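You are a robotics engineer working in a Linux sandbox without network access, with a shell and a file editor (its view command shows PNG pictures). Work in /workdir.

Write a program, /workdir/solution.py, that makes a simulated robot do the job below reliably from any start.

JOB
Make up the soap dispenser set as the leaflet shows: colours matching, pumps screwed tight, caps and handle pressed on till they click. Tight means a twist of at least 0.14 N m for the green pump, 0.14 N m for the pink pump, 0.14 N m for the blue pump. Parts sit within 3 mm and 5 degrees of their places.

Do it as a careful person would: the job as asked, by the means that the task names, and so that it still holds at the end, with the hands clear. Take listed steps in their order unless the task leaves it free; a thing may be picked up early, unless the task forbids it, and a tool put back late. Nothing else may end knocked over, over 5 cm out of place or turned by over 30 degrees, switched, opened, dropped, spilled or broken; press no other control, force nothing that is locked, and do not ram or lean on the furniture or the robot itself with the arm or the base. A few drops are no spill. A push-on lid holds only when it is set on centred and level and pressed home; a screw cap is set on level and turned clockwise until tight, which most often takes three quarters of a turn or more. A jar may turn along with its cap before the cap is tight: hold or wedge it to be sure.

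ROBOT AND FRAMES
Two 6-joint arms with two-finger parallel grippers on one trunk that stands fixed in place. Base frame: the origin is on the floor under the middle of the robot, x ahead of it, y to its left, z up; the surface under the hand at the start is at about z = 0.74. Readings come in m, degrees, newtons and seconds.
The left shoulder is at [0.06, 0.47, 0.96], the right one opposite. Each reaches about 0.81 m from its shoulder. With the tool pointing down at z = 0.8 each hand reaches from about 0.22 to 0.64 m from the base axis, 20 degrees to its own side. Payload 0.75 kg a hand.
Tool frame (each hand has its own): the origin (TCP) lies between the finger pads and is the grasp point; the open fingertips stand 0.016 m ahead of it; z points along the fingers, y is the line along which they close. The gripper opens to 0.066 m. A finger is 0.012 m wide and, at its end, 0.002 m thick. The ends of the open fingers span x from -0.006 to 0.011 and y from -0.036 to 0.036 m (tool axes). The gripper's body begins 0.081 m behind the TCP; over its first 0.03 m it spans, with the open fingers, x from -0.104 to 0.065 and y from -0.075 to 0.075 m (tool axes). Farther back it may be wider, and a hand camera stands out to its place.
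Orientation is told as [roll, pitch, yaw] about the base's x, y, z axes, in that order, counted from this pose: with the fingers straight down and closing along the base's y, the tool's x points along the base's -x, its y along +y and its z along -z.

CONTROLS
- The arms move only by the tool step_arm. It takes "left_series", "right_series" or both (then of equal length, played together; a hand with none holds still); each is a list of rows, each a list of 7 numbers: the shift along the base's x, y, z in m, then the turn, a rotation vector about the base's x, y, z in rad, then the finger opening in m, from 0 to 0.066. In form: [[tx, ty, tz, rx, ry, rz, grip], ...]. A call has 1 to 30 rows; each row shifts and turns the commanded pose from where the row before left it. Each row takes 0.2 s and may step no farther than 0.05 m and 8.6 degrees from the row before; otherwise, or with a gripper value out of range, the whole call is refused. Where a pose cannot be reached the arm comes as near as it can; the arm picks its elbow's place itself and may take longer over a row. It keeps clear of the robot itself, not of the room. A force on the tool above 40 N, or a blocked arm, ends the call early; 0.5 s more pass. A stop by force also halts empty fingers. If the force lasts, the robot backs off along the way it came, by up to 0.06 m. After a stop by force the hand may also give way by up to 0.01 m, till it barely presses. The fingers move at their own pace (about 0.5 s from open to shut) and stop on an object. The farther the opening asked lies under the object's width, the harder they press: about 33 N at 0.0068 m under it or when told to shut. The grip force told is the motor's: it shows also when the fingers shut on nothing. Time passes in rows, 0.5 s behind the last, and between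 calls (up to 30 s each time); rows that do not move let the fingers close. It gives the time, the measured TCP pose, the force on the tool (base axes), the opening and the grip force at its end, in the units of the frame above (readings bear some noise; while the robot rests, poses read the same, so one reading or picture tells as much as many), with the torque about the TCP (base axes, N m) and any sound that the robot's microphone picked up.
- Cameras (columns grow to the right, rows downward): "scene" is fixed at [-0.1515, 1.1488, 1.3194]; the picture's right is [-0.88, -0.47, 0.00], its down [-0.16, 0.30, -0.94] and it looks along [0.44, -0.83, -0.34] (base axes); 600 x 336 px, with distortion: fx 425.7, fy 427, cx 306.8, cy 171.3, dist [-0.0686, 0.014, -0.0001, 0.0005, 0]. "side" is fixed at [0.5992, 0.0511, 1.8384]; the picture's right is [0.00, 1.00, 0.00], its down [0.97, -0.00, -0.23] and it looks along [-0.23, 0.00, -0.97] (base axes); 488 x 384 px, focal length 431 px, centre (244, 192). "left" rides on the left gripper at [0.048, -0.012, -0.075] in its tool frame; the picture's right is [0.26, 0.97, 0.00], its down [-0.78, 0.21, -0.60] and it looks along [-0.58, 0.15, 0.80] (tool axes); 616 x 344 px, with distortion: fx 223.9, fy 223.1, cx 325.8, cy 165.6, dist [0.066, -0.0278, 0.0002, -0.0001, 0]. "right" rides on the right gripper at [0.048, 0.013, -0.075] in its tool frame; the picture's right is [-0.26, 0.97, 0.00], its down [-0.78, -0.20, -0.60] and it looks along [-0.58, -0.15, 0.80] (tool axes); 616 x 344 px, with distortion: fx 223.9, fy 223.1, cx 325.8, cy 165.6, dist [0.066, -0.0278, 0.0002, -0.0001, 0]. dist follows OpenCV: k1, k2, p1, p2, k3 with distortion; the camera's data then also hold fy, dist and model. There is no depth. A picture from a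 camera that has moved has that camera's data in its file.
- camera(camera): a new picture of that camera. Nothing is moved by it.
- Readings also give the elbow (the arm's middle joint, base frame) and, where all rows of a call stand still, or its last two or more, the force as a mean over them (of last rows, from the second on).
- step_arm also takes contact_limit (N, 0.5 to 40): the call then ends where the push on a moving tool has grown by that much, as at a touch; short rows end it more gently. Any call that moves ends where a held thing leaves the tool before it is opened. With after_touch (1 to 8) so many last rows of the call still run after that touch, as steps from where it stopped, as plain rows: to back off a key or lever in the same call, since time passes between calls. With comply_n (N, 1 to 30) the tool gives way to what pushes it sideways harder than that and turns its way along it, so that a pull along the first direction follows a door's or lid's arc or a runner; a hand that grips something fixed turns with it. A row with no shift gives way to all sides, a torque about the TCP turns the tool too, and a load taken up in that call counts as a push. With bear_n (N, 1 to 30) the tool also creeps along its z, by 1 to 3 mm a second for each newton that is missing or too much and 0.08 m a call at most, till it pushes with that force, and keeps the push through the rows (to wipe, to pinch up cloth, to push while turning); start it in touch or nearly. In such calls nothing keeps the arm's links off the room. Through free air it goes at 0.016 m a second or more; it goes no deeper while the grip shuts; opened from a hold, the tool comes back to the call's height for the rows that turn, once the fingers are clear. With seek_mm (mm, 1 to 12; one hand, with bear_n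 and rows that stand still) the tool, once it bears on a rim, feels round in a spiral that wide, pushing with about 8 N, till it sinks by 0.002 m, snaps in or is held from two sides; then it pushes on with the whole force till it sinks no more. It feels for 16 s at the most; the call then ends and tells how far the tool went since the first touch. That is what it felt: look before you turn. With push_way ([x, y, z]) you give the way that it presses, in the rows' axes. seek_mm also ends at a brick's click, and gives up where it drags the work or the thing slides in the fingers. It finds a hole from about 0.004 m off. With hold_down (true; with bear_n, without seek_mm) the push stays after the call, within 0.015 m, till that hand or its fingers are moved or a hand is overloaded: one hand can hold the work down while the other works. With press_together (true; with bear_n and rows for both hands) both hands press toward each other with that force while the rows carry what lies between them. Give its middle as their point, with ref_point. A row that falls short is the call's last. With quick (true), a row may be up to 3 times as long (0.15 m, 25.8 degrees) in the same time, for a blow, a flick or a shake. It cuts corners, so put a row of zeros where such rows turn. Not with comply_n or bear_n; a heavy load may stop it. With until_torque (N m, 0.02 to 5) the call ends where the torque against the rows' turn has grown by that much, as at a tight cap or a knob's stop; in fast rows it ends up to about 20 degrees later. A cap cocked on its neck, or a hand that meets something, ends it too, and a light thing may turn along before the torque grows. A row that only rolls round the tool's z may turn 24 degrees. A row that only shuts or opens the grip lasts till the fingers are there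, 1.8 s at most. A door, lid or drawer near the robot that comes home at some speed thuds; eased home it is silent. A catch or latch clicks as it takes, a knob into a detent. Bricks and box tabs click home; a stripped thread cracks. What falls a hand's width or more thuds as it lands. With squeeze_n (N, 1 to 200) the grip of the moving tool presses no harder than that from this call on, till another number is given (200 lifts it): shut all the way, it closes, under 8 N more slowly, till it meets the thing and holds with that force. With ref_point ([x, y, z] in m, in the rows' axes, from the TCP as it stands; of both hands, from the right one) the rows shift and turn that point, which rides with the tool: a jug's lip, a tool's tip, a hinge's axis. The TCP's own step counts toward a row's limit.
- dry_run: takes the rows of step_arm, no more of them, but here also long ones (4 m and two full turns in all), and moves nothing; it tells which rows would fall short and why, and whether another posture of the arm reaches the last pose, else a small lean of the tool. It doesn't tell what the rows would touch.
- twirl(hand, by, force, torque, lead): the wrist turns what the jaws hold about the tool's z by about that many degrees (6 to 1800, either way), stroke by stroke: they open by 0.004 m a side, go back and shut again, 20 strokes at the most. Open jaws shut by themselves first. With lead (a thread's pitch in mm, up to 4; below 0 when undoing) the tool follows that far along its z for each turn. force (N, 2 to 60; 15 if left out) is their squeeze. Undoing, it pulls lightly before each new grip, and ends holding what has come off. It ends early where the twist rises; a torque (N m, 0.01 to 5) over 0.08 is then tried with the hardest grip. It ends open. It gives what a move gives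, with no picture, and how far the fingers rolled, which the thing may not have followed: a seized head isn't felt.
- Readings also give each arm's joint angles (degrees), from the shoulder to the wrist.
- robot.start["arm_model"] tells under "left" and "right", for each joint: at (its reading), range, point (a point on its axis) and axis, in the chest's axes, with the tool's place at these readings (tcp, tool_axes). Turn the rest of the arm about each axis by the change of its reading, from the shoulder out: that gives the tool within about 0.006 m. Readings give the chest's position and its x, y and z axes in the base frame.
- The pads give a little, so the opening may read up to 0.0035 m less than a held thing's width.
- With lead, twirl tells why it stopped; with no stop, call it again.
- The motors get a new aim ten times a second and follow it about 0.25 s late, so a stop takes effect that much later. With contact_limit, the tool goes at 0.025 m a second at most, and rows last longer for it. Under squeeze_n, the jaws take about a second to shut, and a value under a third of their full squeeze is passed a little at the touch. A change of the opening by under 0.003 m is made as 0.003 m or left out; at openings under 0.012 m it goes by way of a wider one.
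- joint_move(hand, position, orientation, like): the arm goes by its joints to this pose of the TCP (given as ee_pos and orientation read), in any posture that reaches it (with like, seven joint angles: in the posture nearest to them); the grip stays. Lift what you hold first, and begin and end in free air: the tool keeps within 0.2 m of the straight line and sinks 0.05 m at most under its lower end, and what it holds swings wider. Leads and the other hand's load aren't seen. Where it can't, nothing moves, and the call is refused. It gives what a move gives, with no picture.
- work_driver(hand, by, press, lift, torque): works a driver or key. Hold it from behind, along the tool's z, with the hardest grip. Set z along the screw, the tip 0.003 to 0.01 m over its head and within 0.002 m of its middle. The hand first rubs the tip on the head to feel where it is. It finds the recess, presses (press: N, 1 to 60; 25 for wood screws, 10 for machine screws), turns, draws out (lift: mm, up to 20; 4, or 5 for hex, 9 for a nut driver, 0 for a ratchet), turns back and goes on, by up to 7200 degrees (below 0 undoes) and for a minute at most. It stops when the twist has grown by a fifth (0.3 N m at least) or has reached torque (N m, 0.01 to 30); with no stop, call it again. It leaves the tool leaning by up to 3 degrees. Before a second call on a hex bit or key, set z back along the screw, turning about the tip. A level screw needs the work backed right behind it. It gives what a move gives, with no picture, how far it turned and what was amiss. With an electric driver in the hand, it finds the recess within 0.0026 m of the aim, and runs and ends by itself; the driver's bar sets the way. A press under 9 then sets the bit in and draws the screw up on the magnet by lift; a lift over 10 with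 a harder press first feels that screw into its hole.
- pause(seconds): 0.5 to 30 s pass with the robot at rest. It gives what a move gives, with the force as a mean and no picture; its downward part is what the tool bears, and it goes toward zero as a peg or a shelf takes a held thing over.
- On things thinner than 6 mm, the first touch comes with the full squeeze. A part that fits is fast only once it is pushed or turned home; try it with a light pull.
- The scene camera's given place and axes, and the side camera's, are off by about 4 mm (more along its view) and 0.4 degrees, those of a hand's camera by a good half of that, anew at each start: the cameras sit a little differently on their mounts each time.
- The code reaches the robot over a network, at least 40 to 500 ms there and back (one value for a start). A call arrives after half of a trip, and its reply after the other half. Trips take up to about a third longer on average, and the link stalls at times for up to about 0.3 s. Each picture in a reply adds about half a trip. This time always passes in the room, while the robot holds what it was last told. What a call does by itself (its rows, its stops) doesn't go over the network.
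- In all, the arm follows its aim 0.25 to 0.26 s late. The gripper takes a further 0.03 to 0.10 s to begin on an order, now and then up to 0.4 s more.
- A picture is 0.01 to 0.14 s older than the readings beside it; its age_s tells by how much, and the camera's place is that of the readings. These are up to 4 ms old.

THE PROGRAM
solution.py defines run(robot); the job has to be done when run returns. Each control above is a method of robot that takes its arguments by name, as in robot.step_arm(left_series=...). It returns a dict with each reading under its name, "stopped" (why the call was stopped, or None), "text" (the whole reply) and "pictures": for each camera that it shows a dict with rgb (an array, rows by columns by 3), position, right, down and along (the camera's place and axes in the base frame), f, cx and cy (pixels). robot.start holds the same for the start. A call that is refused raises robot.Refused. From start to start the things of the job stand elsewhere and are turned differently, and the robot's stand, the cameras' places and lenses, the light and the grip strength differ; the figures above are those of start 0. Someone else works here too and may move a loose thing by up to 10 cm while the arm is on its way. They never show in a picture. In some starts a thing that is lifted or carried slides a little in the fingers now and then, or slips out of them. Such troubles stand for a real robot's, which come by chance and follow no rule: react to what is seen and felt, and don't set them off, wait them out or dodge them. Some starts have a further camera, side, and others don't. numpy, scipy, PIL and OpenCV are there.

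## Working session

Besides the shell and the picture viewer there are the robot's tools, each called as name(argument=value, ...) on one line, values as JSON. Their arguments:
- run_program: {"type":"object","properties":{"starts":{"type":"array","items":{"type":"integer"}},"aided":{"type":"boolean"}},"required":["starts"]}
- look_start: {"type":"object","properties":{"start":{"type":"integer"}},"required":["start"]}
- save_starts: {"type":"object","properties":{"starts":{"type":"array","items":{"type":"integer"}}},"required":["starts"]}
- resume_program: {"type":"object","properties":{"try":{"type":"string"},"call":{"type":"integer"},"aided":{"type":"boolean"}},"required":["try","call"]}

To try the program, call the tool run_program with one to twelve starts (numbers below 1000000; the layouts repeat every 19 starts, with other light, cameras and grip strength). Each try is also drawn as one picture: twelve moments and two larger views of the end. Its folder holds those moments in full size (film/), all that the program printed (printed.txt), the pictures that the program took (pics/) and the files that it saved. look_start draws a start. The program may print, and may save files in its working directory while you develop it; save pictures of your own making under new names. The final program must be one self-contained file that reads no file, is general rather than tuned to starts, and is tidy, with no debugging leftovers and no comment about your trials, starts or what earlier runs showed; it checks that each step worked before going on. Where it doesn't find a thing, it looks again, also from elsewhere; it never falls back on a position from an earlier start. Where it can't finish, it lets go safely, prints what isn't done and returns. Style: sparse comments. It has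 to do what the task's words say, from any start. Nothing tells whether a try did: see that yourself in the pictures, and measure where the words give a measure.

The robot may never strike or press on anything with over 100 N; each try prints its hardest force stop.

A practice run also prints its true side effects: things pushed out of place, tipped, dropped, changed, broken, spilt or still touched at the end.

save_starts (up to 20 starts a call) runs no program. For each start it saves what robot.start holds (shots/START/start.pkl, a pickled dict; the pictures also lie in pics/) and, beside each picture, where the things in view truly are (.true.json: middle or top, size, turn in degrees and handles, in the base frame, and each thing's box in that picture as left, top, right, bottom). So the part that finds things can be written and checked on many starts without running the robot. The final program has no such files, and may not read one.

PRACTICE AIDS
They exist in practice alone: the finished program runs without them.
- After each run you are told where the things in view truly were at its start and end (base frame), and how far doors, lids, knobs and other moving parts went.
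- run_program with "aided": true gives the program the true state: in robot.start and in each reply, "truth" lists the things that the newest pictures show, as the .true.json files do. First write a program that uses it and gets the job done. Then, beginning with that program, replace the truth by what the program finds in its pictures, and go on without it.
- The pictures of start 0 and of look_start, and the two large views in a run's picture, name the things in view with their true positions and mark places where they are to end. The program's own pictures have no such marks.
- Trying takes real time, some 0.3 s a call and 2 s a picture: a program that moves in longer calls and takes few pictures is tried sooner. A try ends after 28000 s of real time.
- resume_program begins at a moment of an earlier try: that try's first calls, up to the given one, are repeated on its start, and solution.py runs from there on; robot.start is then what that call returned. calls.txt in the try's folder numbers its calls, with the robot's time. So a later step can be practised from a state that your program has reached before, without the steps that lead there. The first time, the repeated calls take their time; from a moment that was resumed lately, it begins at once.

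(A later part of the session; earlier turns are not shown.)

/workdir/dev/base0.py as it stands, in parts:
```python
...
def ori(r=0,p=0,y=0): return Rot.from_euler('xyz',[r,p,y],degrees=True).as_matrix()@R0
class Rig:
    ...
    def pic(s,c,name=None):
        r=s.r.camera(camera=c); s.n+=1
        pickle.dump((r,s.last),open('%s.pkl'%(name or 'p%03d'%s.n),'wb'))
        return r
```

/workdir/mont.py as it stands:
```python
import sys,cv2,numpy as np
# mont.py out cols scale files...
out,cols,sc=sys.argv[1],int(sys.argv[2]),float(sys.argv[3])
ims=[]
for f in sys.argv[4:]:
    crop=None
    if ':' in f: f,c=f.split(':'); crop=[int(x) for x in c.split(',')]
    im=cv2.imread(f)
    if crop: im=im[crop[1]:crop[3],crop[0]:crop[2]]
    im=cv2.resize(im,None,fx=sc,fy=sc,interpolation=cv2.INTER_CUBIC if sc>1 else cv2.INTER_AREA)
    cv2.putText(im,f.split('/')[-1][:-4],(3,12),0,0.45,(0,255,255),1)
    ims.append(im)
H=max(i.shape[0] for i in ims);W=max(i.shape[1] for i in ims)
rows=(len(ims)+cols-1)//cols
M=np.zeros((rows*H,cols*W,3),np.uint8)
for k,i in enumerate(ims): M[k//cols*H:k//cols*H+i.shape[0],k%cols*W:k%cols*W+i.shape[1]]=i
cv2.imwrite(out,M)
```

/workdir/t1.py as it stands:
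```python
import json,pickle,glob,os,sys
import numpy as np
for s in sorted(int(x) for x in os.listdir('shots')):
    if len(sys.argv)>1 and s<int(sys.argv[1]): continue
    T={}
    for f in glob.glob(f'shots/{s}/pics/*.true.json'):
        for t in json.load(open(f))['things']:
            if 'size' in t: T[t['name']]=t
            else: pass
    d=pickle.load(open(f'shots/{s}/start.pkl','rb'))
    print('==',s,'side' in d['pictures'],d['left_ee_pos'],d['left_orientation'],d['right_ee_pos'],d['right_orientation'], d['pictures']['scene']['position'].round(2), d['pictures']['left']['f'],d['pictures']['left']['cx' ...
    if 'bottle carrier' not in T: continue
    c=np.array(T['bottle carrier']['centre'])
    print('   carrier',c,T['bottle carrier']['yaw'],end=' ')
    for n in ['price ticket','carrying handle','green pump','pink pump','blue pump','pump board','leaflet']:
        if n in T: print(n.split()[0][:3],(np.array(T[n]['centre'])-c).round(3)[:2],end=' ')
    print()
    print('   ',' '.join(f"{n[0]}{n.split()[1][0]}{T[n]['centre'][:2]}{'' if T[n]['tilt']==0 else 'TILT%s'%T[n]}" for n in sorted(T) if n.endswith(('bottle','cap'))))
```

run_program(starts=[13], aided=true)

```text
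start 13: the program ran to its end; ended at 77 s after 47 calls; force stops 0; side effects: none; picture: runs/004_start13/film.png
truly, at the start (base frame, m): green bottle middle [0.399, 0.299, 0.802], turned -12.0 degrees; pink bottle middle [0.379, 0.489, 0.802], turned 145.0 degrees; blue bottle middle [0.523, 0.333, 0.802], turned -160.0 degrees; price ticket middle [0.46, 0.1, 0.77], turned -90.0 degrees; green pump middle [0.42, -0.12, 0.823], turned -90.0 degrees; green cap middle [0.359, -0.293, 0.767], turned -130.0 degrees; pink pump middle [0.42, -0.195, 0.823], turned -90.0 degrees; pink cap middle [0.253, -0.343, 0.767], turned -81.0 degrees; blue pump middle [0.42, -0.27, 0.823], turned -90.0 degrees; blue cap middle [0.521, -0.25, 0.767], turned -82.0 degrees; carrying handle middle [0.455, 0.35, 0.843], turned -90.0 degrees; bottle carrier middle [0.304, 0.08, 0.766], turned -90.0 degrees; pump board middle [0.385, 0.08, 0.788], turned -90.0 degrees; leaflet middle [0.688, 0.013, 0.873], turned -87.0 degrees
truly, at the end (base frame, m): green bottle middle [0.399, 0.299, 0.802], turned -12.0 degrees; pink bottle middle [0.379, 0.489, 0.802], turned 145.0 degrees; blue bottle middle [0.523, 0.333, 0.802], turned -160.0 degrees; price ticket middle [0.46, 0.1, 0.77], turned -90.0 degrees; green pump middle [0.42, -0.12, 0.823], turned -90.0 degrees; green cap middle [0.359, -0.293, 0.767], turned -130.0 degrees; pink pump middle [0.42, -0.195, 0.823], turned -90.0 degrees; pink cap middle [0.253, -0.343, 0.767], turned -81.0 degrees; blue pump middle [0.42, -0.27, 0.823], turned -90.0 degrees; blue cap middle [0.521, -0.25, 0.767], turned -82.0 degrees; carrying handle middle [0.455, 0.35, 0.843], turned -90.0 degrees; pump board middle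 [0.385, 0.08, 0.788], turned -90.0 degrees; bottle carrier middle [0.304, 0.08, 0.766], turned -90.0 degrees; leaflet middle [0.688, 0.013, 0.873], turned -87.0 degrees
0.4] w 0.066 t 14.9
go left [0.43 0.12 1.  ] err [  1.1   2.5 -13.7] [ 1.5  0.8 -0.1] None F [0.4, -0.6, -3.4] w 0.066 t 18.2
go left [0.46 0.11 0.84] err [-0.1  2.1  1.7] [ 0.  -0.1  0. ] None F [1.1, -0.7, 2.5] w 0.066 t 20.5
go left [0.34 0.09 0.9 ] err [ -0.4   4.2 -12.7] [1.6 0.2 0.4] None F [-0.7, 0.6, -2.5] w 0.066 t 23.2
go left [0.33  0.18  0.815] err [-3.3  0.2 -4.5] [ 0.7  0.1 -0. ] None F [3.8, -4.9, -2.1] w 0.066 t 26.0
go left [0.3   0.09  0.815] err [-3.3  4.8  0.5] [ 0.2 -0.4  0. ] None F [-3.2, 5.7, 1.5] w 0.066 t 28.6
go left [0.29 0.09 0.84] err [-2.5  2.5 -6. ] [ 0.9 -0.   0.1] None F [2.5, -4.7, -1.3] w 0.066 t 31.1
   ! ["left hand out of reach, approached as far as the arm can: row 8 (row 8: the arm can't take that pose from this posture; short by 0.004 m and 6.0 degrees)"]
go left [0.3  0.15 0.83] err [ -8.  -20.    0.1] [ 1.6  1.3 26.6] None F [1.6, -3.6, -2.7] w 0.066 t 34.7
go left [0.33 0.15 1.04] err [ -6.8 -21.6   3.9] [15.3  1.2 22.1] None F [-3.2, 5.0, -3.1] w 0.066 t 38.7
go left [0.46 0.35 1.  ] err [ -6.  -21.8   4.7] [15.1  1.3 23.3] None F [1.8, -1.8, 1.6] w 0.066 t 41.6
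go left [0.4  0.35 1.  ] err [ -2.7 -20.7   2.9] [ 6.3  1.7 26.6] None F [4.1, -2.0, 0.8] w 0.066 t 43.8
go left [0.4 0.2 1. ] err [ -4.9 -18.7   2.4] [15.3  0.7 23.1] None F [-3.4, 5.9, -2.0] w 0.066 t 46.6
go left [0.45 0.19 0.83] err [ -8.9 -19.    3. ] [14.6  6.2 22.3] None F [-5.6, 4.3, 0.1] w 0.066 t 48.8
go left [0.4  0.2  1.05] err [ -3.2 -21.7  -5.1] [16.2  1.6 23.4] None F [-1.2, 1.1, -2.6] w 0.066 t 52.4
go left [0.33 0.4  1.05] err [ -3.2 -23.9   6.8] [15.2  1.3 23.2] None F [3.1, -2.5, 3.0] w 0.066 t 55.1
go right [ 0.45 -0.12  1.04] err [-3.4 -3.7  0.8] [-0.2  0.7  0.8] None F [-3.0, -3.9, -1.9] w 0.066 t 57.8
go right [ 0.6  -0.16  0.87] err [-5.8 -5.1 -2.4] [-0.1  1.   0.9] None F [-5.1, -4.4, 0.7] w 0.066 t 60.4
go right [ 0.6  -0.07  0.87] err [-3.5 -3.6 -2.4] [0.1 0.7 0.8] None F [-6.8, -7.1, -0.2] w 0.066 t 62.9
go right [ 0.64 -0.11  0.97] err [-2.2 -0.5 -3.7] [0.2 0.5 0.4] None F [-9.2, -6.9, -0.6] w 0.066 t 65.3
go right [ 0.64 -0.16  0.97] err [ -1.2  -1.5 -17.2] [-0.4  1.7  0.5] None F [8.3, 6.0, 0.2] w 0.066 t 67.6
go right [ 0.33 -0.2   1.  ] err [ 0.3  1.3 -2. ] [-0.3 -0.1  0.7] None F [2.9, 4.1, -0.5] w 0.066 t 71.7
go right [ 0.35 -0.19  0.86] err [-0.1 -3.6  9.1] [ 0.9 -0.1  0.2] None F [0.4, 0.6, 2.5] w 0.066 t 73.8
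go right [ 0.39 -0.19  0.92] err [-4.7 -2.2 -4.4] [-0.8  0.9  0.8] None F [-0.4, 0.3, -2.9] w 0.066 t 76.2
```

```bash
cd /workdir; python3 -c "
import cv2,numpy as np,pickle
def L(i): 
    r=pickle.load(open(f'runs/004_start13/p{i:03d}.pkl','rb'))[0]['pictures']
    return cv2.resize(np.ascontiguousarray(list(r.values())[0]['rgb'][:200,100:560][::-1,::-1,::-1]),None,fx=2,fy=2,interpolation=cv2.INTER_CUBIC)
ims=[L(i) for i in (4,3,1,2,16,17,15,14)]
cv2.imwrite('m1.png',np.vstack([np.hstack(ims[i*2:i*2+2]) for i in range(4)]))
def L(i): 
    r=pickle.load(open(f'runs/004_start13/p{i:03d}.pkl','rb'))[0]['pictures']
    return np.ascontiguousarray(list(r.values())[0]['rgb'][::-1,::-1,::-1])
ims=[L(i) for i in (5,6,7,8,9,10,11,12,13,18,19,19)]
cv2.imwrite('m2.png',np.vstack([np.hstack(ims[i*3:i*3+3]) for i in range(4)]))
"
```

```text
(no output)
```

View /workdir/m1.png

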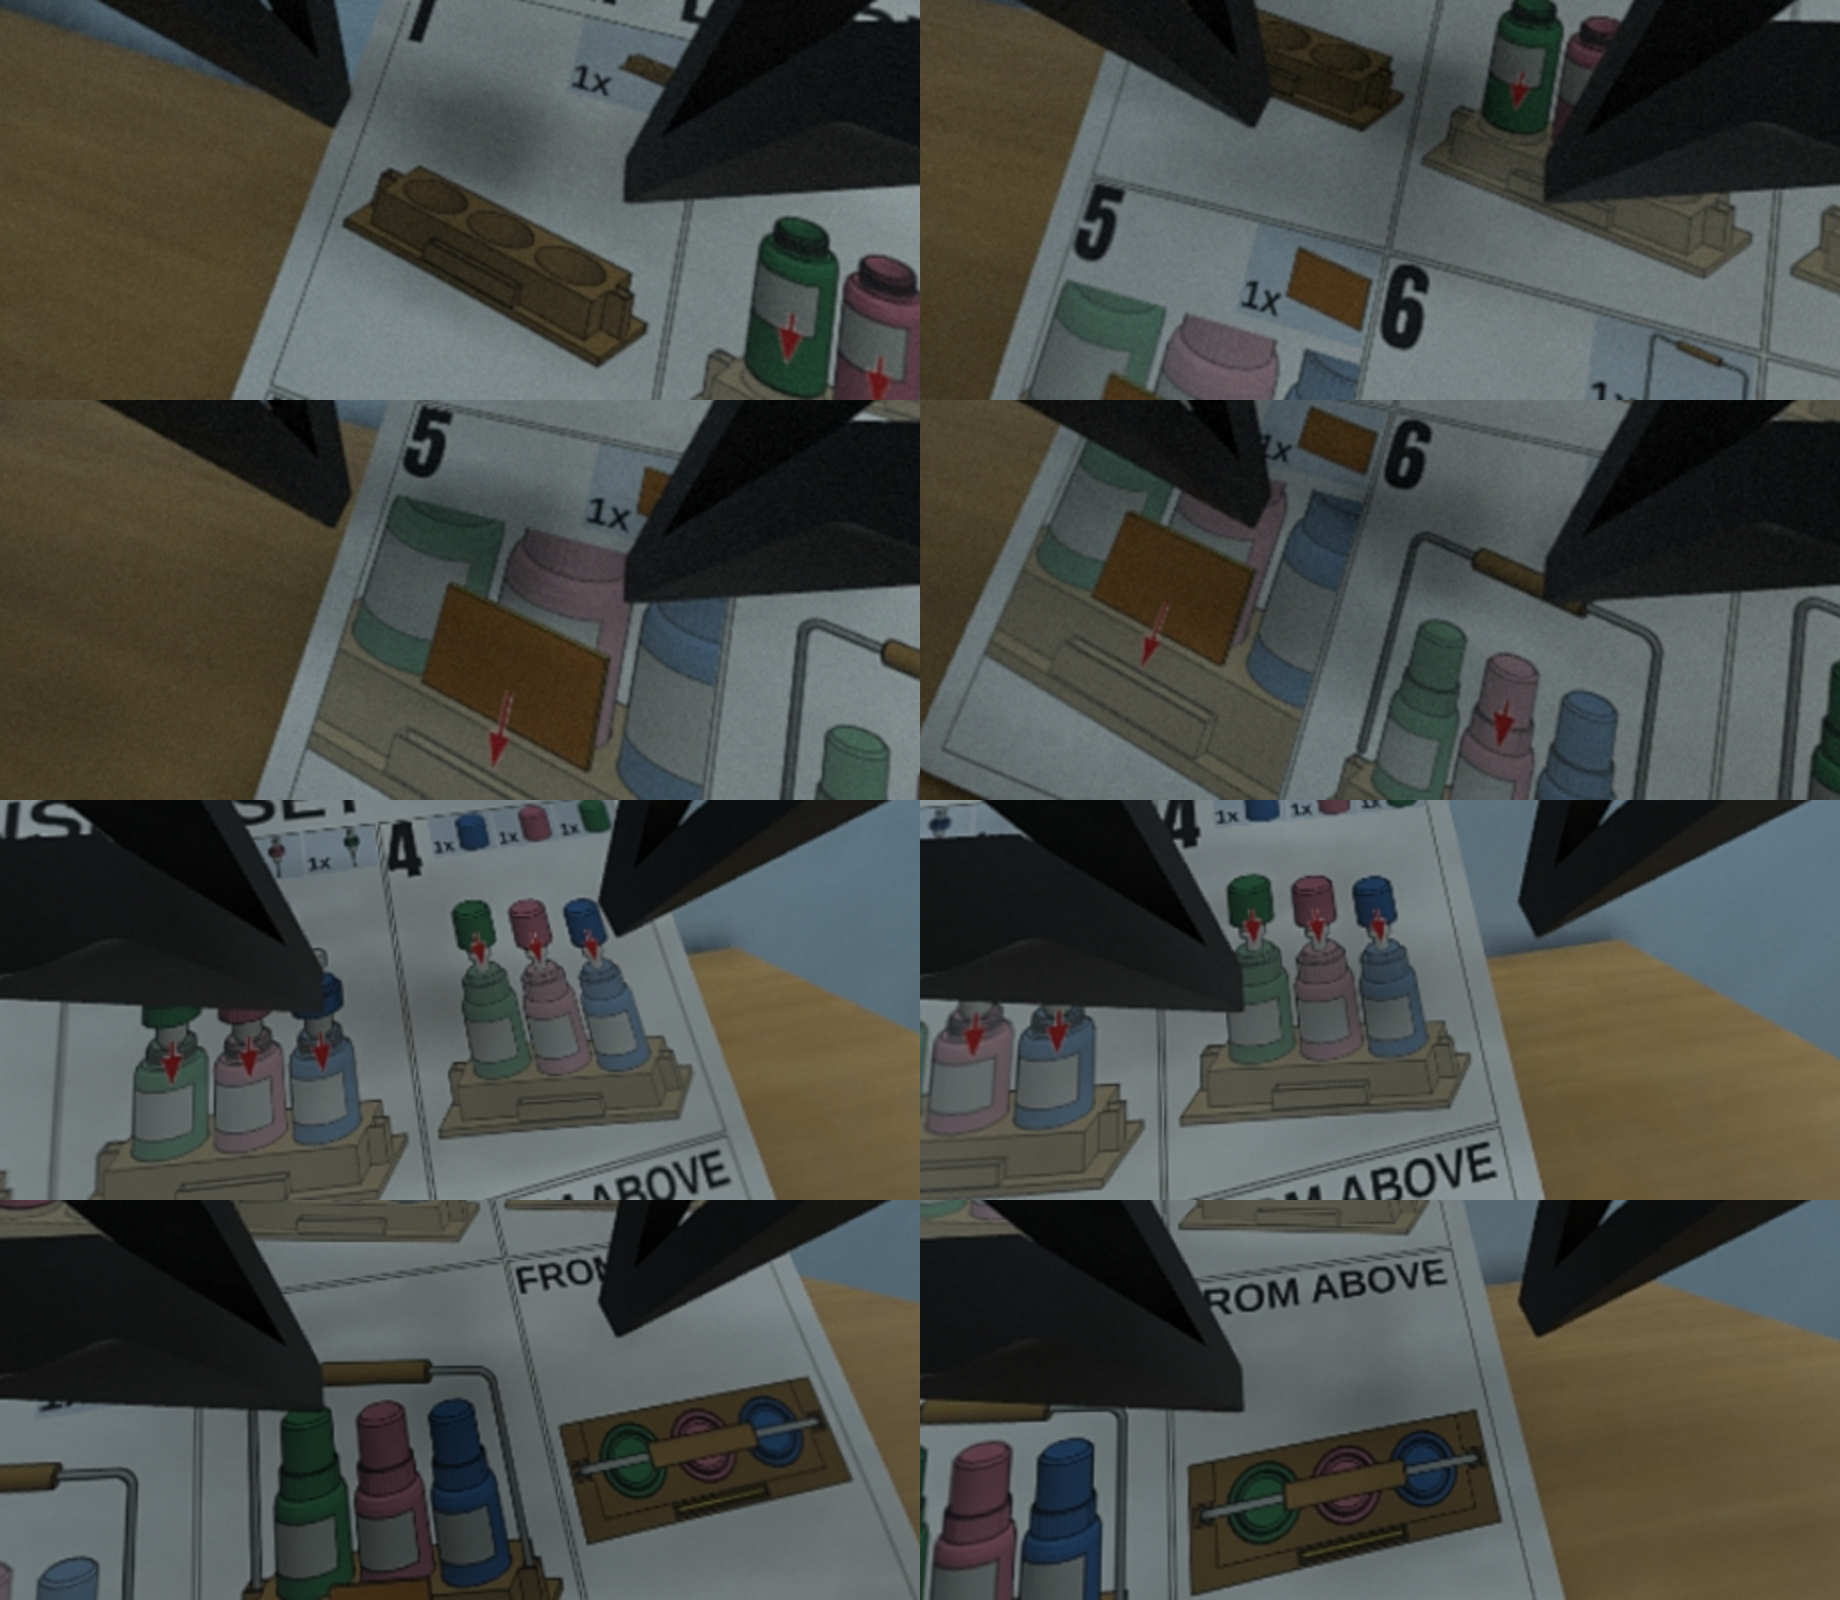

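View /workdir/m2.png

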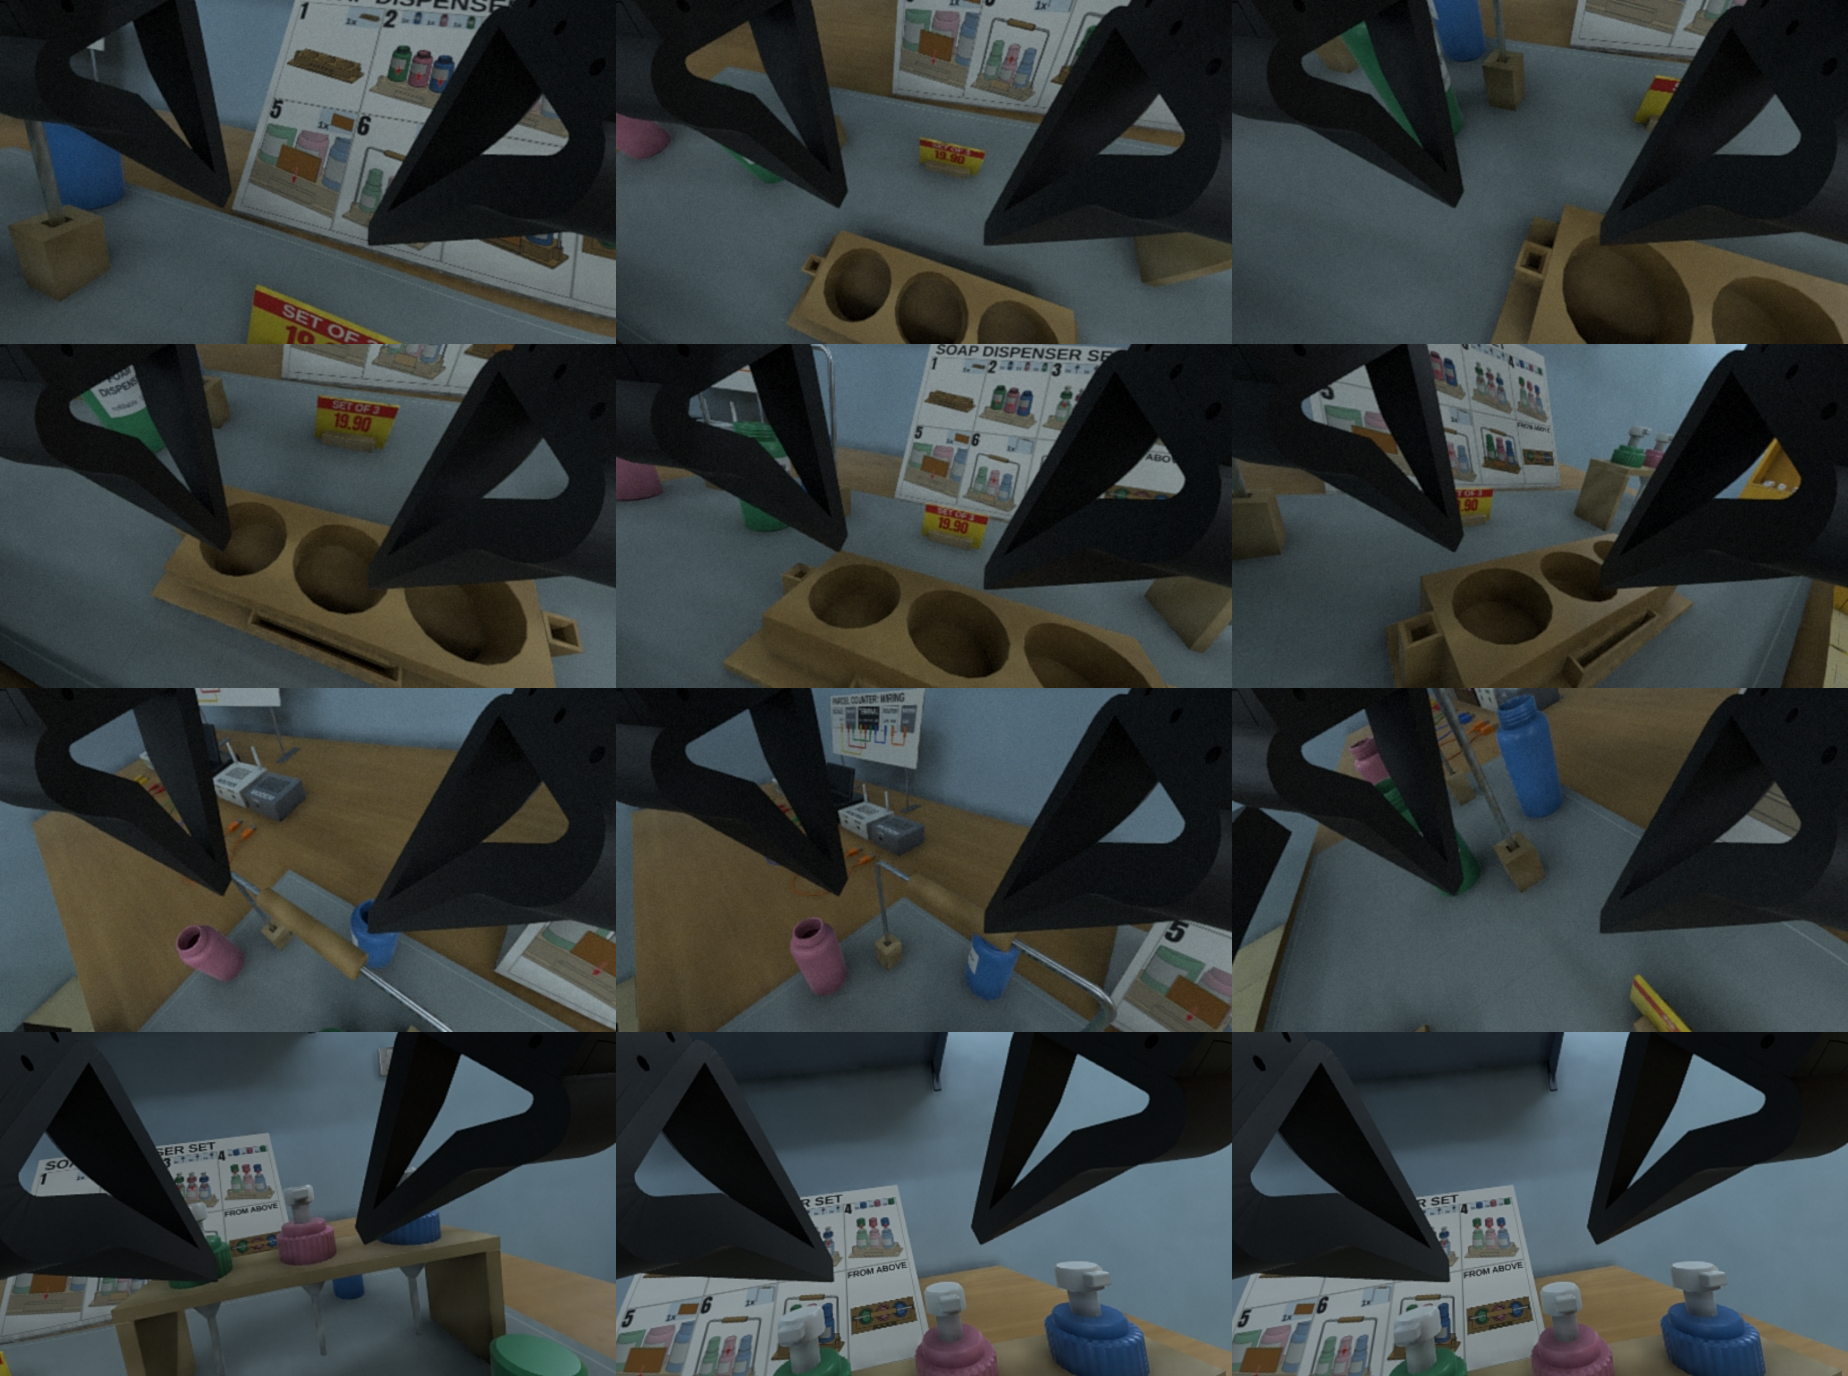

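```bash
cd /workdir
cat > dev/kin0.py <<'E'
def rz(a): c,s=np.cos(a),np.sin(a); return np.array([[c,-s,0],[s,c,0],[0,0,1.]])
def ry(a): c,s=np.cos(a),np.sin(a); return np.array([[c,0,s],[0,1.,0],[-s,0,c]])
L1=np.hypot(.3,.05955); A1=np.arctan2(.05955,.3); L2=.3; L3=.199744
SH={'left':np.array([.06,.47,.96]),'right':np.array([.06,-.47,.96])}
LO=np.radians([-175,-104,2,-175,-105,-175]); HI=np.radians([175,70,178,175,126,175])
def qread(h,d):
    q=np.radians(np.array(d[h+'_joint angles'])[[0,1,3,4,5,6]])
    if h=='left': q[[0,3,5]]*=-1
    return q
def fk(h,q,full=False):
    A=rz(q[0]); e=SH[h]+A@ry(q[1]+A1)[:,2]*L1
    B=A@ry(q[1]+q[2]); w=e+B[:,2]*L2
    C=B@rz(q[3]); D=C@ry(q[4]); R=D@rz(q[5]); p=w+R[:,2]*L3
    if not full: return p,R
    ax=[A[:,2],A[:,1],A[:,1],B[:,2],C[:,1],R[:,2]]; pt=[SH[h],SH[h],e,w,w,w]
    return np.array([np.r_[np.cross(a,p-o),a] for a,o in zip(ax,pt)]).T
def ik(h,p,R):
    w=p-R[:,2]*L3-SH[h]; r=np.hypot(w[0],w[1]); d=np.linalg.norm(w)
    c=(d*d-L1*L1-L2*L2)/(2*L1*L2)
    if abs(c)>1: return None
    b=np.arccos(c); a=np.arctan2(r,w[2])-np.arctan2(L2*np.sin(b),L1+L2*np.cos(b))
    q=np.array([np.arctan2(w[1],w[0]),a-A1,b+A1,0,0,0])
    M=(rz(q[0])@ry(a+b)).T@R
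    q[4]=np.arccos(np.clip(M[2,2],-1,1)); q[3]=np.arctan2(M[1,2],M[0,2]); q[5]=np.arctan2(M[2,1],-M[2,0])
    return q
def ok(h,p,R):
    q=ik(h,np.array(p),R)
    return q is not None and (q>LO+.1).all() and (q<HI-.1).all() and q[2]>np.radians(32) and q[4]>.3 and abs(q[3])<2
E
cat dev/base0.py dev/kin0.py > solution.py; cat >> solution.py <<'E'
def run(robot):
    g=Rig(robot); rng=np.random.default_rng(1); log=[]
    T={t['name']:t for t in robot.start['truth']}
    c=np.array(T['price ticket']['centre'])-[.156,.02,0]
    print(c)
    def go(h,p,R):
        g.go(h,p,R); log.append((h,g.cmd[h],{k:v for k,v in g.last.items() if k!='truth'}))
    def path_ok(h,p,R):
        p0,Ra=g.cmd[h]; w=Rot.from_matrix(R@Ra.T).as_rotvec()
        return all(ok(h,p0+(p-p0)*t,Rot.from_rotvec(w*t).as_matrix()@Ra) for t in np.linspace(0.1,1,10))
    for h,o,s in (('left','right',1),('right','left',-1)):
        go(o,[g.cmd[o][0][0],g.cmd[o][0][1],1.05],g.cmd[o][1])
        go(o,[0.3,-s*0.42,1.08],ori())
        n=0
        while n<20:
            R=ori(rng.uniform(-35,35),rng.uniform(-25,35),rng.uniform(-100,100))
            look=R@np.array([-.3,0,1]); look/=np.linalg.norm(look)
            cam=c+rng.uniform(-.03,.03,3)-look*rng.uniform(.25,.38)
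            p=cam-R@np.array([.048,0,-.075])
            if p[2]<0.97 or not path_ok(h,p,R): continue
            go(h,p,R); g.pic(h); n+=1
        p=np.array([c[0],s*0.1,1.0]); go(h,p,ori())
        q0=ik(h,p,ori())
        if h=='left':
          for j in range(6):
            for a in (.5,1,1.5,2,3,2.5,2,1.5,1,.5,0,-1,-.5,0):
                q=q0.copy(); q[j]+=np.radians(a); go(h,*fk(h,q))
    pickle.dump((robot.start,log),open('log.pkl','wb'))
E
```

```text
(no output)
```

run_program(starts=[2,11,14], aided=true)

```text
start 2: the program ran to its end; ended at 224 s after 170 calls; force stops 0; side effects: none; picture: runs/005_start2/film.png
truly, at the start (base frame, m): green bottle middle [0.346, 0.172, 0.802], turned 30.0 degrees; pink bottle middle [0.539, 0.214, 0.802], turned -51.0 degrees; blue bottle middle [0.439, 0.083, 0.802], turned -61.0 degrees; price ticket middle [0.46, 0.0, 0.77], turned -90.0 degrees; green pump middle [0.42, -0.22, 0.823], turned -90.0 degrees; green cap middle [0.31, -0.363, 0.767], turned 85.0 degrees; pink pump middle [0.42, -0.295, 0.823], turned -90.0 degrees; pink cap middle [0.513, -0.121, 0.767], turned -81.0 degrees; blue pump middle [0.42, -0.37, 0.823], turned -90.0 degrees; blue cap middle [0.499, -0.252, 0.767], turned -84.0 degrees; carrying handle middle [0.455, 0.25, 0.843], turned -90.0 degrees; bottle carrier middle [0.304, -0.02, 0.766], turned -90.0 degrees; pump board middle [0.385, -0.02, 0.788], turned -90.0 degrees; leaflet middle [0.704, -0.007, 0.873], turned -90.0 degrees
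truly, at the end (base frame, m): green bottle middle [0.346, 0.172, 0.802], turned 30.0 degrees; pink bottle middle [0.539, 0.214, 0.802], turned -51.0 degrees; blue bottle middle [0.439, 0.083, 0.802], turned -61.0 degrees; price ticket middle [0.46, 0.0, 0.77], turned -90.0 degrees; green pump middle [0.42, -0.22, 0.823], turned -90.0 degrees; green cap middle [0.31, -0.363, 0.767], turned 85.0 degrees; pink pump middle [0.42, -0.295, 0.823], turned -90.0 degrees; pink cap middle [0.513, -0.121, 0.767], turned -81.0 degrees; blue pump middle [0.42, -0.37, 0.823], turned -90.0 degrees; blue cap middle [0.499, -0.252, 0.767], turned -84.0 degrees; carrying handle middle [0.455, 0.25, 0.843], turned -90.0 degrees; bottle carrier middle [0.304, -0.02, 0.766], turned -90.0 degrees; pump board middle [0.385, -0.02, 0.788], turned -90.0 degrees; leaflet middle [0.704, -0.007, 0.873], turned -90.0 degrees; orange lead middle [0.49, 0.624, 0.743]
6.3
go left [0.3  0.42 1.08] err [0.8 1.  4.6] [-0.7 -0.   0.1] None F [4.3, -1.4, 1.5] w 0.066 t 149.3
go right [ 0.2541 -0.1044  0.9889] err [-1.3 -4.8 -2.6] [-0.2  0.5 -0.8] None F [-3.0, -4.1, -1.5] w 0.066 t 152.5
go right [ 0.206  -0.0304  0.9841] err [ 1.3 -5.9 -1.8] [-1.1 -0.8 -0.1] None F [-0.6, -5.3, -1.1] w 0.066 t 155.6
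go right [ 0.3781 -0.1962  0.9934] err [-2.7 -1.6 -1.5] [ 0.2  1.7 -0.7] None F [-5.3, -2.1, -1.0] w 0.066 t 159.9
go right [ 0.2833 -0.0521  1.0299] err [-0.1 -4.1 -2.8] [-1.7 -0.3 -0.2] None F [-3.2, -5.1, -2.0] w 0.066 t 164.9
go right [ 0.3649 -0.1249  1.0156] err [-3.9  0.2 -1.6] [ 0.1  1.5 -0.7] None F [-6.2, -4.1, -1.7] w 0.066 t 169.7
go right [ 0.2699 -0.0657  1.0053] err [ 0.5 -4.6 -5.6] [-2.2  0.3 -0.5] None F [-0.2, -3.0, -2.7] w 0.066 t 174.8
go right [ 0.3516 -0.1582  0.971 ] err [-4.9 -1.1  0.3] [ 0.3  1.1 -0.9] None F [-5.0, -2.8, -1.2] w 0.066 t 179.2
go right [ 0.2707 -0.0083  1.0616] err [ 0.2 -2.2 -3.3] [-2.  -0.4  0. ] None F [-2.3, -7.4, -3.0] w 0.066 t 183.4
go right [ 0.3428 -0.1559  0.981 ] err [ 0.3 -1.   3.5] [-0.7 -0.5 -0.8] None F [0.0, 0.2, 2.5] w 0.066 t 186.1
go right [ 0.1679 -0.0682  0.9993] err [ 0.2 -5.8 -1.6] [-0.7 -0.5 -0.3] None F [-0.2, -4.5, -1.6] w 0.066 t 188.7
go right [ 0.3368 -0.0441  0.9997] err [-2.6 -3.4 -2.6] [-2.3 -0.5  0.5] None F [-4.5, -5.6, -2.6] w 0.066 t 191.9
go right [ 0.3434 -0.0463  1.0155] err [-2.9 -1.3 -2.9] [-1.7 -0.2 -0.5] None F [-5.1, -5.0, -1.8] w 0.066 t 194.2
go right [ 0.1694 -0.0049  1.0088] err [ -1.1   0.5 -10.3] [-1.1  1.1 -0.3] None F [0.1, 9.1, 0.9] w 0.066 t 199.2
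go right [ 0.1574 -0.0048  1.003 ] err [ 0.7 -1.5 -7.2] [-1.1 -0.   0.9] None F [0.1, 0.1, -0.7] w 0.066 t 201.8
go right [0.2258 0.0252 0.9751] err [-2.6  0.2 -3.1] [-1.8 -0.7  0.8] None F [0.3, 1.9, 1.3] w 0.066 t 206.1
go right [ 0.2866 -0.1168  1.015 ] err [-0.6  0.1 -5.5] [-0.3  1.3  0.1] None F [1.9, 3.3, 0.1] w 0.066 t 211.1
go right [ 0.2473 -0.0928  1.0456] err [-0.3 -4.7 -2.9] [0.1 0.4 0.5] None F [-2.1, -4.5, -1.7] w 0.066 t 212.9
go right [ 0.339  -0.1039  1.0241] err [-1.4 -4.1 -3.3] [-0.4  0.6 -0.9] None F [-4.7, -4.5, -2.6] w 0.066 t 214.9
go right [ 0.2478 -0.0653  1.0303] err [-0.1 -2.7 -9.1] [-1.9 -0.1 -0.1] None F [-0.6, -1.8, -3.1] w 0.066 t 218.9
go right [ 0.3209 -0.0917  0.9717] err [-1.8 -4.3 -4.5] [-1.9 -0.6 -0.7] None F [-3.3, -2.9, -0.7] w 0.066 t 220.9
go right [ 0.304 -0.1    1.   ] err [ -0.2  -2.1 -12. ] [-1.1  0.5 -1. ] None F [1.4, 0.3, -2.2] w 0.066 t 223.9

start 11: the program ran to its end; ended at 232 s after 170 calls; force stops 0; side effects: none; picture: runs/005_start11/film.png
truly, at the start (base frame, m): green bottle middle [0.392, 0.088, 0.802], turned -22.0 degrees; pink bottle middle [0.332, 0.403, 0.802], turned 72.0 degrees; blue bottle middle [0.388, 0.268, 0.802], turned 49.0 degrees; price ticket middle [0.46, 0.0, 0.77], turned -90.0 degrees; green pump middle [0.42, -0.22, 0.823], turned -90.0 degrees; green cap middle [0.403, -0.083, 0.767], turned -157.0 degrees; pink pump middle [0.42, -0.295, 0.823], turned -90.0 degrees; pink cap middle [0.348, -0.464, 0.767], turned -32.0 degrees; blue pump middle [0.42, -0.37, 0.823], turned -90.0 degrees; blue cap middle [0.482, -0.282, 0.767], turned -130.0 degrees; carrying handle middle [0.455, 0.25, 0.843], turned -90.0 degrees; bottle carrier middle [0.304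, -0.02, 0.766], turned -90.0 degrees; pump board middle [0.385, -0.02, 0.788], turned -90.0 degrees; leaflet middle [0.701, -0.092, 0.873], turned -93.0 degrees
truly, at the end (base frame, m): green bottle middle [0.392, 0.088, 0.802], turned -22.0 degrees; pink bottle middle [0.332, 0.403, 0.802], turned 72.0 degrees; blue bottle middle [0.388, 0.268, 0.802], turned 49.0 degrees; price ticket middle [0.46, 0.0, 0.77], turned -90.0 degrees; green pump middle [0.42, -0.22, 0.823], turned -90.0 degrees; green cap middle [0.403, -0.083, 0.767], turned -157.0 degrees; pink pump middle [0.42, -0.295, 0.823], turned -90.0 degrees; pink cap middle [0.348, -0.464, 0.767], turned -32.0 degrees; blue pump middle [0.42, -0.37, 0.823], turned -90.0 degrees; blue cap middle [0.482, -0.282, 0.767], turned -130.0 degrees; carrying handle middle [0.455, 0.25, 0.843], turned -90.0 degrees; bottle carrier middle [0.304, -0.02, 0.766], turned -90.0 degrees; pump board middle [0.385, -0.02, 0.788], turned -90.0 degrees; leaflet middle [0.701, -0.092, 0.873], turned -93.0 degrees; orange lead middle [0.49, 0.624, 0.743]
8] err [-1.3 -0.4  4.6] [-0.7 -0.   0.1] None F [3.8, -1.0, 2.0] w 0.0659 t 154.4
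go right [ 0.2541 -0.1044  0.9889] err [ 1.2 -6.9 -1. ] [-0.   0.5 -0.3] None F [-2.2, -4.2, -1.1] w 0.0659 t 157.7
go right [ 0.206  -0.0304  0.9841] err [ 2.6 -4.2 -0.1] [-0.9 -0.9  0.1] None F [-1.1, -5.4, -1.7] w 0.0659 t 160.8
go right [ 0.3781 -0.1962  0.9934] err [-1.9 -0.   0.3] [ 0.5  1.8 -0.5] None F [-5.5, -2.1, -0.8] w 0.0659 t 165.1
go right [ 0.2833 -0.0521  1.0299] err [ 3.7 -4.4 -2.3] [-1.8 -0.4 -0.5] None F [-2.5, -5.0, -1.8] w 0.0659 t 170.2
go right [ 0.3649 -0.1249  1.0156] err [-3.5  1.2 -0.7] [-0.   1.7 -0.5] None F [-5.6, -4.2, -2.2] w 0.0659 t 175.2
go right [ 0.2699 -0.0657  1.0053] err [ 1.2 -4.5 -6.6] [-2.4  0.1 -0.4] None F [0.6, -1.2, -2.1] w 0.0659 t 180.3
go right [ 0.3516 -0.1582  0.971 ] err [-3.3 -0.6  1.2] [ 0.3  0.9 -0.5] None F [-5.3, -2.7, -1.3] w 0.0659 t 184.9
go right [ 0.2707 -0.0083  1.0616] err [ 1.9 -3.  -1.7] [-1.9 -0.3  0.1] None F [-3.4, -7.0, -3.1] w 0.0659 t 189.2
go right [ 0.3428 -0.1559  0.981 ] err [-0.1 -0.5  4. ] [-0.5 -0.7 -0.7] None F [0.2, 0.8, 2.3] w 0.0659 t 192.0
go right [ 0.1679 -0.0682  0.9993] err [ 0.8 -4.7  1.7] [-0.6 -0.6 -0.2] None F [0.0, -4.4, -0.3] w 0.0659 t 194.7
go right [ 0.3368 -0.0441  0.9997] err [-2.4 -3.  -3. ] [-2.2 -0.4  0.5] None F [-4.5, -5.5, -2.1] w 0.0659 t 198.3
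go right [ 0.3434 -0.0463  1.0155] err [-2.2 -0.6 -1.6] [-1.6 -0.6 -0.7] None F [-6.5, -5.4, -2.2] w 0.0659 t 200.7
go right [ 0.1694 -0.0049  1.0088] err [  1.5  -0.2 -10.5] [-1.1  1.4 -0.3] None F [1.8, 8.4, 1.3] w 0.0659 t 205.8
go right [ 0.1574 -0.0048  1.003 ] err [ 1.9 -2.  -5.7] [-1.   0.2  0.5] None F [-0.3, -1.6, -1.5] w 0.0659 t 208.5
go right [0.2258 0.0252 0.9751] err [-2.3 -0.5 -3.8] [-2.1 -0.6  0.6] None F [-0.1, -2.0, 0.7] w 0.0659 t 213.0
go right [ 0.2866 -0.1168  1.015 ] err [ 0.6 -0.2 -6.3] [-0.5  1.5  0.2] None F [3.2, 5.3, 1.0] w 0.0659 t 218.4
go right [ 0.2473 -0.0928  1.0456] err [ 2.  -5.9 -1. ] [0.3 0.3 0.3] None F [-2.2, -5.0, -2.0] w 0.0659 t 220.4
go right [ 0.339  -0.1039  1.0241] err [-0.2 -2.7 -3.2] [-0.   0.6 -0.5] None F [-4.2, -3.9, -2.1] w 0.0659 t 222.5
go right [ 0.2478 -0.0653  1.0303] err [ 1.8 -2.9 -8.3] [-2.1 -0.5 -0.5] None F [0.4, -0.9, -1.9] w 0.0659 t 226.9
go right [ 0.3209 -0.0917  0.9717] err [-3.4 -4.3 -1.9] [-1.7 -0.9 -0.6] None F [-4.8, -3.0, -1.4] w 0.0659 t 229.0
go right [ 0.304 -0.1    1.   ] err [  0.5  -3.  -11.9] [-1.   0.8 -0.8] None F [0.3, 0.2, -3.3] w 0.0659 t 232.1

start 14: the program ran to its end; ended at 190 s after 170 calls; force stops 0; side effects: none; picture: runs/005_start14/film.png
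truly, at the start (base frame, m): green bottle middle [0.312, 0.231, 0.802], turned -34.0 degrees; pink bottle middle [0.338, 0.446, 0.802], turned -81.0 degrees; blue bottle middle [0.565, 0.336, 0.802], turned 53.0 degrees; price ticket middle [0.51, 0.05, 0.77], turned -90.0 degrees; green pump middle [0.47, -0.17, 0.823], turned -90.0 degrees; green cap middle [0.516, -0.043, 0.767], turned -116.0 degrees; pink pump middle [0.47, -0.245, 0.823], turned -90.0 degrees; pink cap middle [0.443, -0.403, 0.767], turned 124.0 degrees; blue pump middle [0.47, -0.32, 0.823], turned -90.0 degrees; blue cap middle [0.549, -0.369, 0.767], turned -92.0 degrees; carrying handle middle [0.505, 0.3, 0.843], turned -90.0 degrees; bottle carrier middle [0.354, 0.03, 0.766], turned -90.0 degrees; pump board middle [0.435, 0.03, 0.788], turned -90.0 degrees
truly, at the end (base frame, m): green bottle middle [0.312, 0.231, 0.802], turned -34.0 degrees; pink bottle middle [0.338, 0.446, 0.802], turned -81.0 degrees; blue bottle middle [0.565, 0.336, 0.802], turned 53.0 degrees; price ticket middle [0.51, 0.05, 0.77], turned -90.0 degrees; green pump middle [0.47, -0.17, 0.823], turned -90.0 degrees; green cap middle [0.516, -0.043, 0.767], turned -116.0 degrees; pink pump middle [0.47, -0.245, 0.823], turned -90.0 degrees; pink cap middle [0.443, -0.403, 0.767], turned 124.0 degrees; blue pump middle [0.47, -0.32, 0.823], turned -90.0 degrees; blue cap middle [0.549, -0.369, 0.767], turned -92.0 degrees; carrying handle middle [0.505, 0.3, 0.843], turned -90.0 degrees; pump board middle [0.435, 0.03, 0.788], turned -90.0 degrees; bottle carrier middle [0.354, 0.03, 0.766], turned -90.0 degrees; leaflet middle [0.777, 0.041, 0.873], turned -95.0 degrees
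the arm can: row 6 (row 6: joint 6 at its end (1 is at the shoulder); short by 0.006 m and 6.0 degrees)']
go right [0.2194 0.0451 1.0088] err [132.  -34.5 -21.3] [-17.5 -11.9 137.3] None F [5.7, 7.1, 0.4] w 0.0659 t 169.4
go right [ 0.3366 -0.0668  1.015 ] err [127.7 -35.   -8.9] [ 17.9 -74.4 115.2] None F [0.2, -0.6, 1.2] w 0.0659 t 171.7
   ! ['right hand out of reach, approached as far as the arm can: row 3 (row 3: joint 6 at its end (1 is at the shoulder); short by 0.015 m and 7.0 degrees)']
go right [ 0.2973 -0.0428  1.0456] err [140.7 -41.2 -26.9] [ 15.4 -67.8 126.5] None F [6.4, 2.6, 0.1] w 0.0659 t 173.2
   ! ['right hand out of reach, approached as far as the arm can: row 3 (row 3: joint 6 at its end (1 is at the shoulder); short by 0.012 m and 3.0 degrees)']
go right [ 0.389  -0.0539  1.0241] err [100.2 -39.3 -17.9] [ 45.8 -84.4 109.9] None F [-7.1, -4.2, 0.4] w 0.0659 t 174.8
   ! ['right hand out of reach, approached as far as the arm can: row 1 (row 1: joint 6 at its end (1 is at the shoulder); short by 0.004 m and 4.0 degrees)']
go right [ 0.2978 -0.0153  1.0303] err [193.6 -78.3 -31.7] [ 33.8  80.8 -90.2] None F [7.8, 3.3, -0.5] w 0.0659 t 175.9
   ! ['right hand out of reach, approached as far as the arm can: row 1 (row 1: joint 6 at its end (1 is at the shoulder); short by 0.012 m and 4.0 degrees)']
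go right [ 0.3709 -0.0417  0.9717] err [120.7 -54.4  24.4] [  2.2  71.6 -89. ] None F [-6.5, -2.7, 0.2] w 0.0659 t 177.1
   ! ['right hand out of reach, approached as far as the arm can: row 9 (row 9: the arm is stretched; short by 0.002 m and 3.0 degrees)']
go right [ 0.3421 -0.1213  0.9994] err [143.1 -13.2   7.5] [ 59.3 -80.3 129.6] None F [-0.3, 0.1, -0.6] w 0.0659 t 179.8
   ! ['right hand out of reach, approached as far as the arm can: row 13 (row 13: joint 6 at its end (1 is at the shoulder); short by 0.005 m and 6.0 degrees)']
go right [ 0.3107 -0.0066  1.0458] err [157.6 -63.3 -17.5] [ 62.8  56.7 -88.8] None F [5.2, 3.5, -0.7] w 0.0659 t 183.3
go right [ 0.3579 -0.0644  1.02  ] err [152.1 -63.6 -13.2] [ 46.4  73.6 -87.9] None F [-5.1, -1.7, 0.5] w 0.0659 t 185.0
go right [ 0.3234 -0.0633  0.9764] err [150.9 -62.8 -11.3] [ 21.5 105.7 -62.8] None F [-5.6, -0.8, 1.8] w 0.0659 t 186.7
   ! ['right hand out of reach, approached as far as the arm can: row 8 (row 8: the arm is stretched; short by 0.005 m and 6.0 degrees)']
go right [ 0.354 -0.1    1.   ] err [152.5 -59.8 -21.3] [ -20.9   61.9 -118.8] None F [-0.6, 0.0, -0.7] w 0.0659 t 189.5
```

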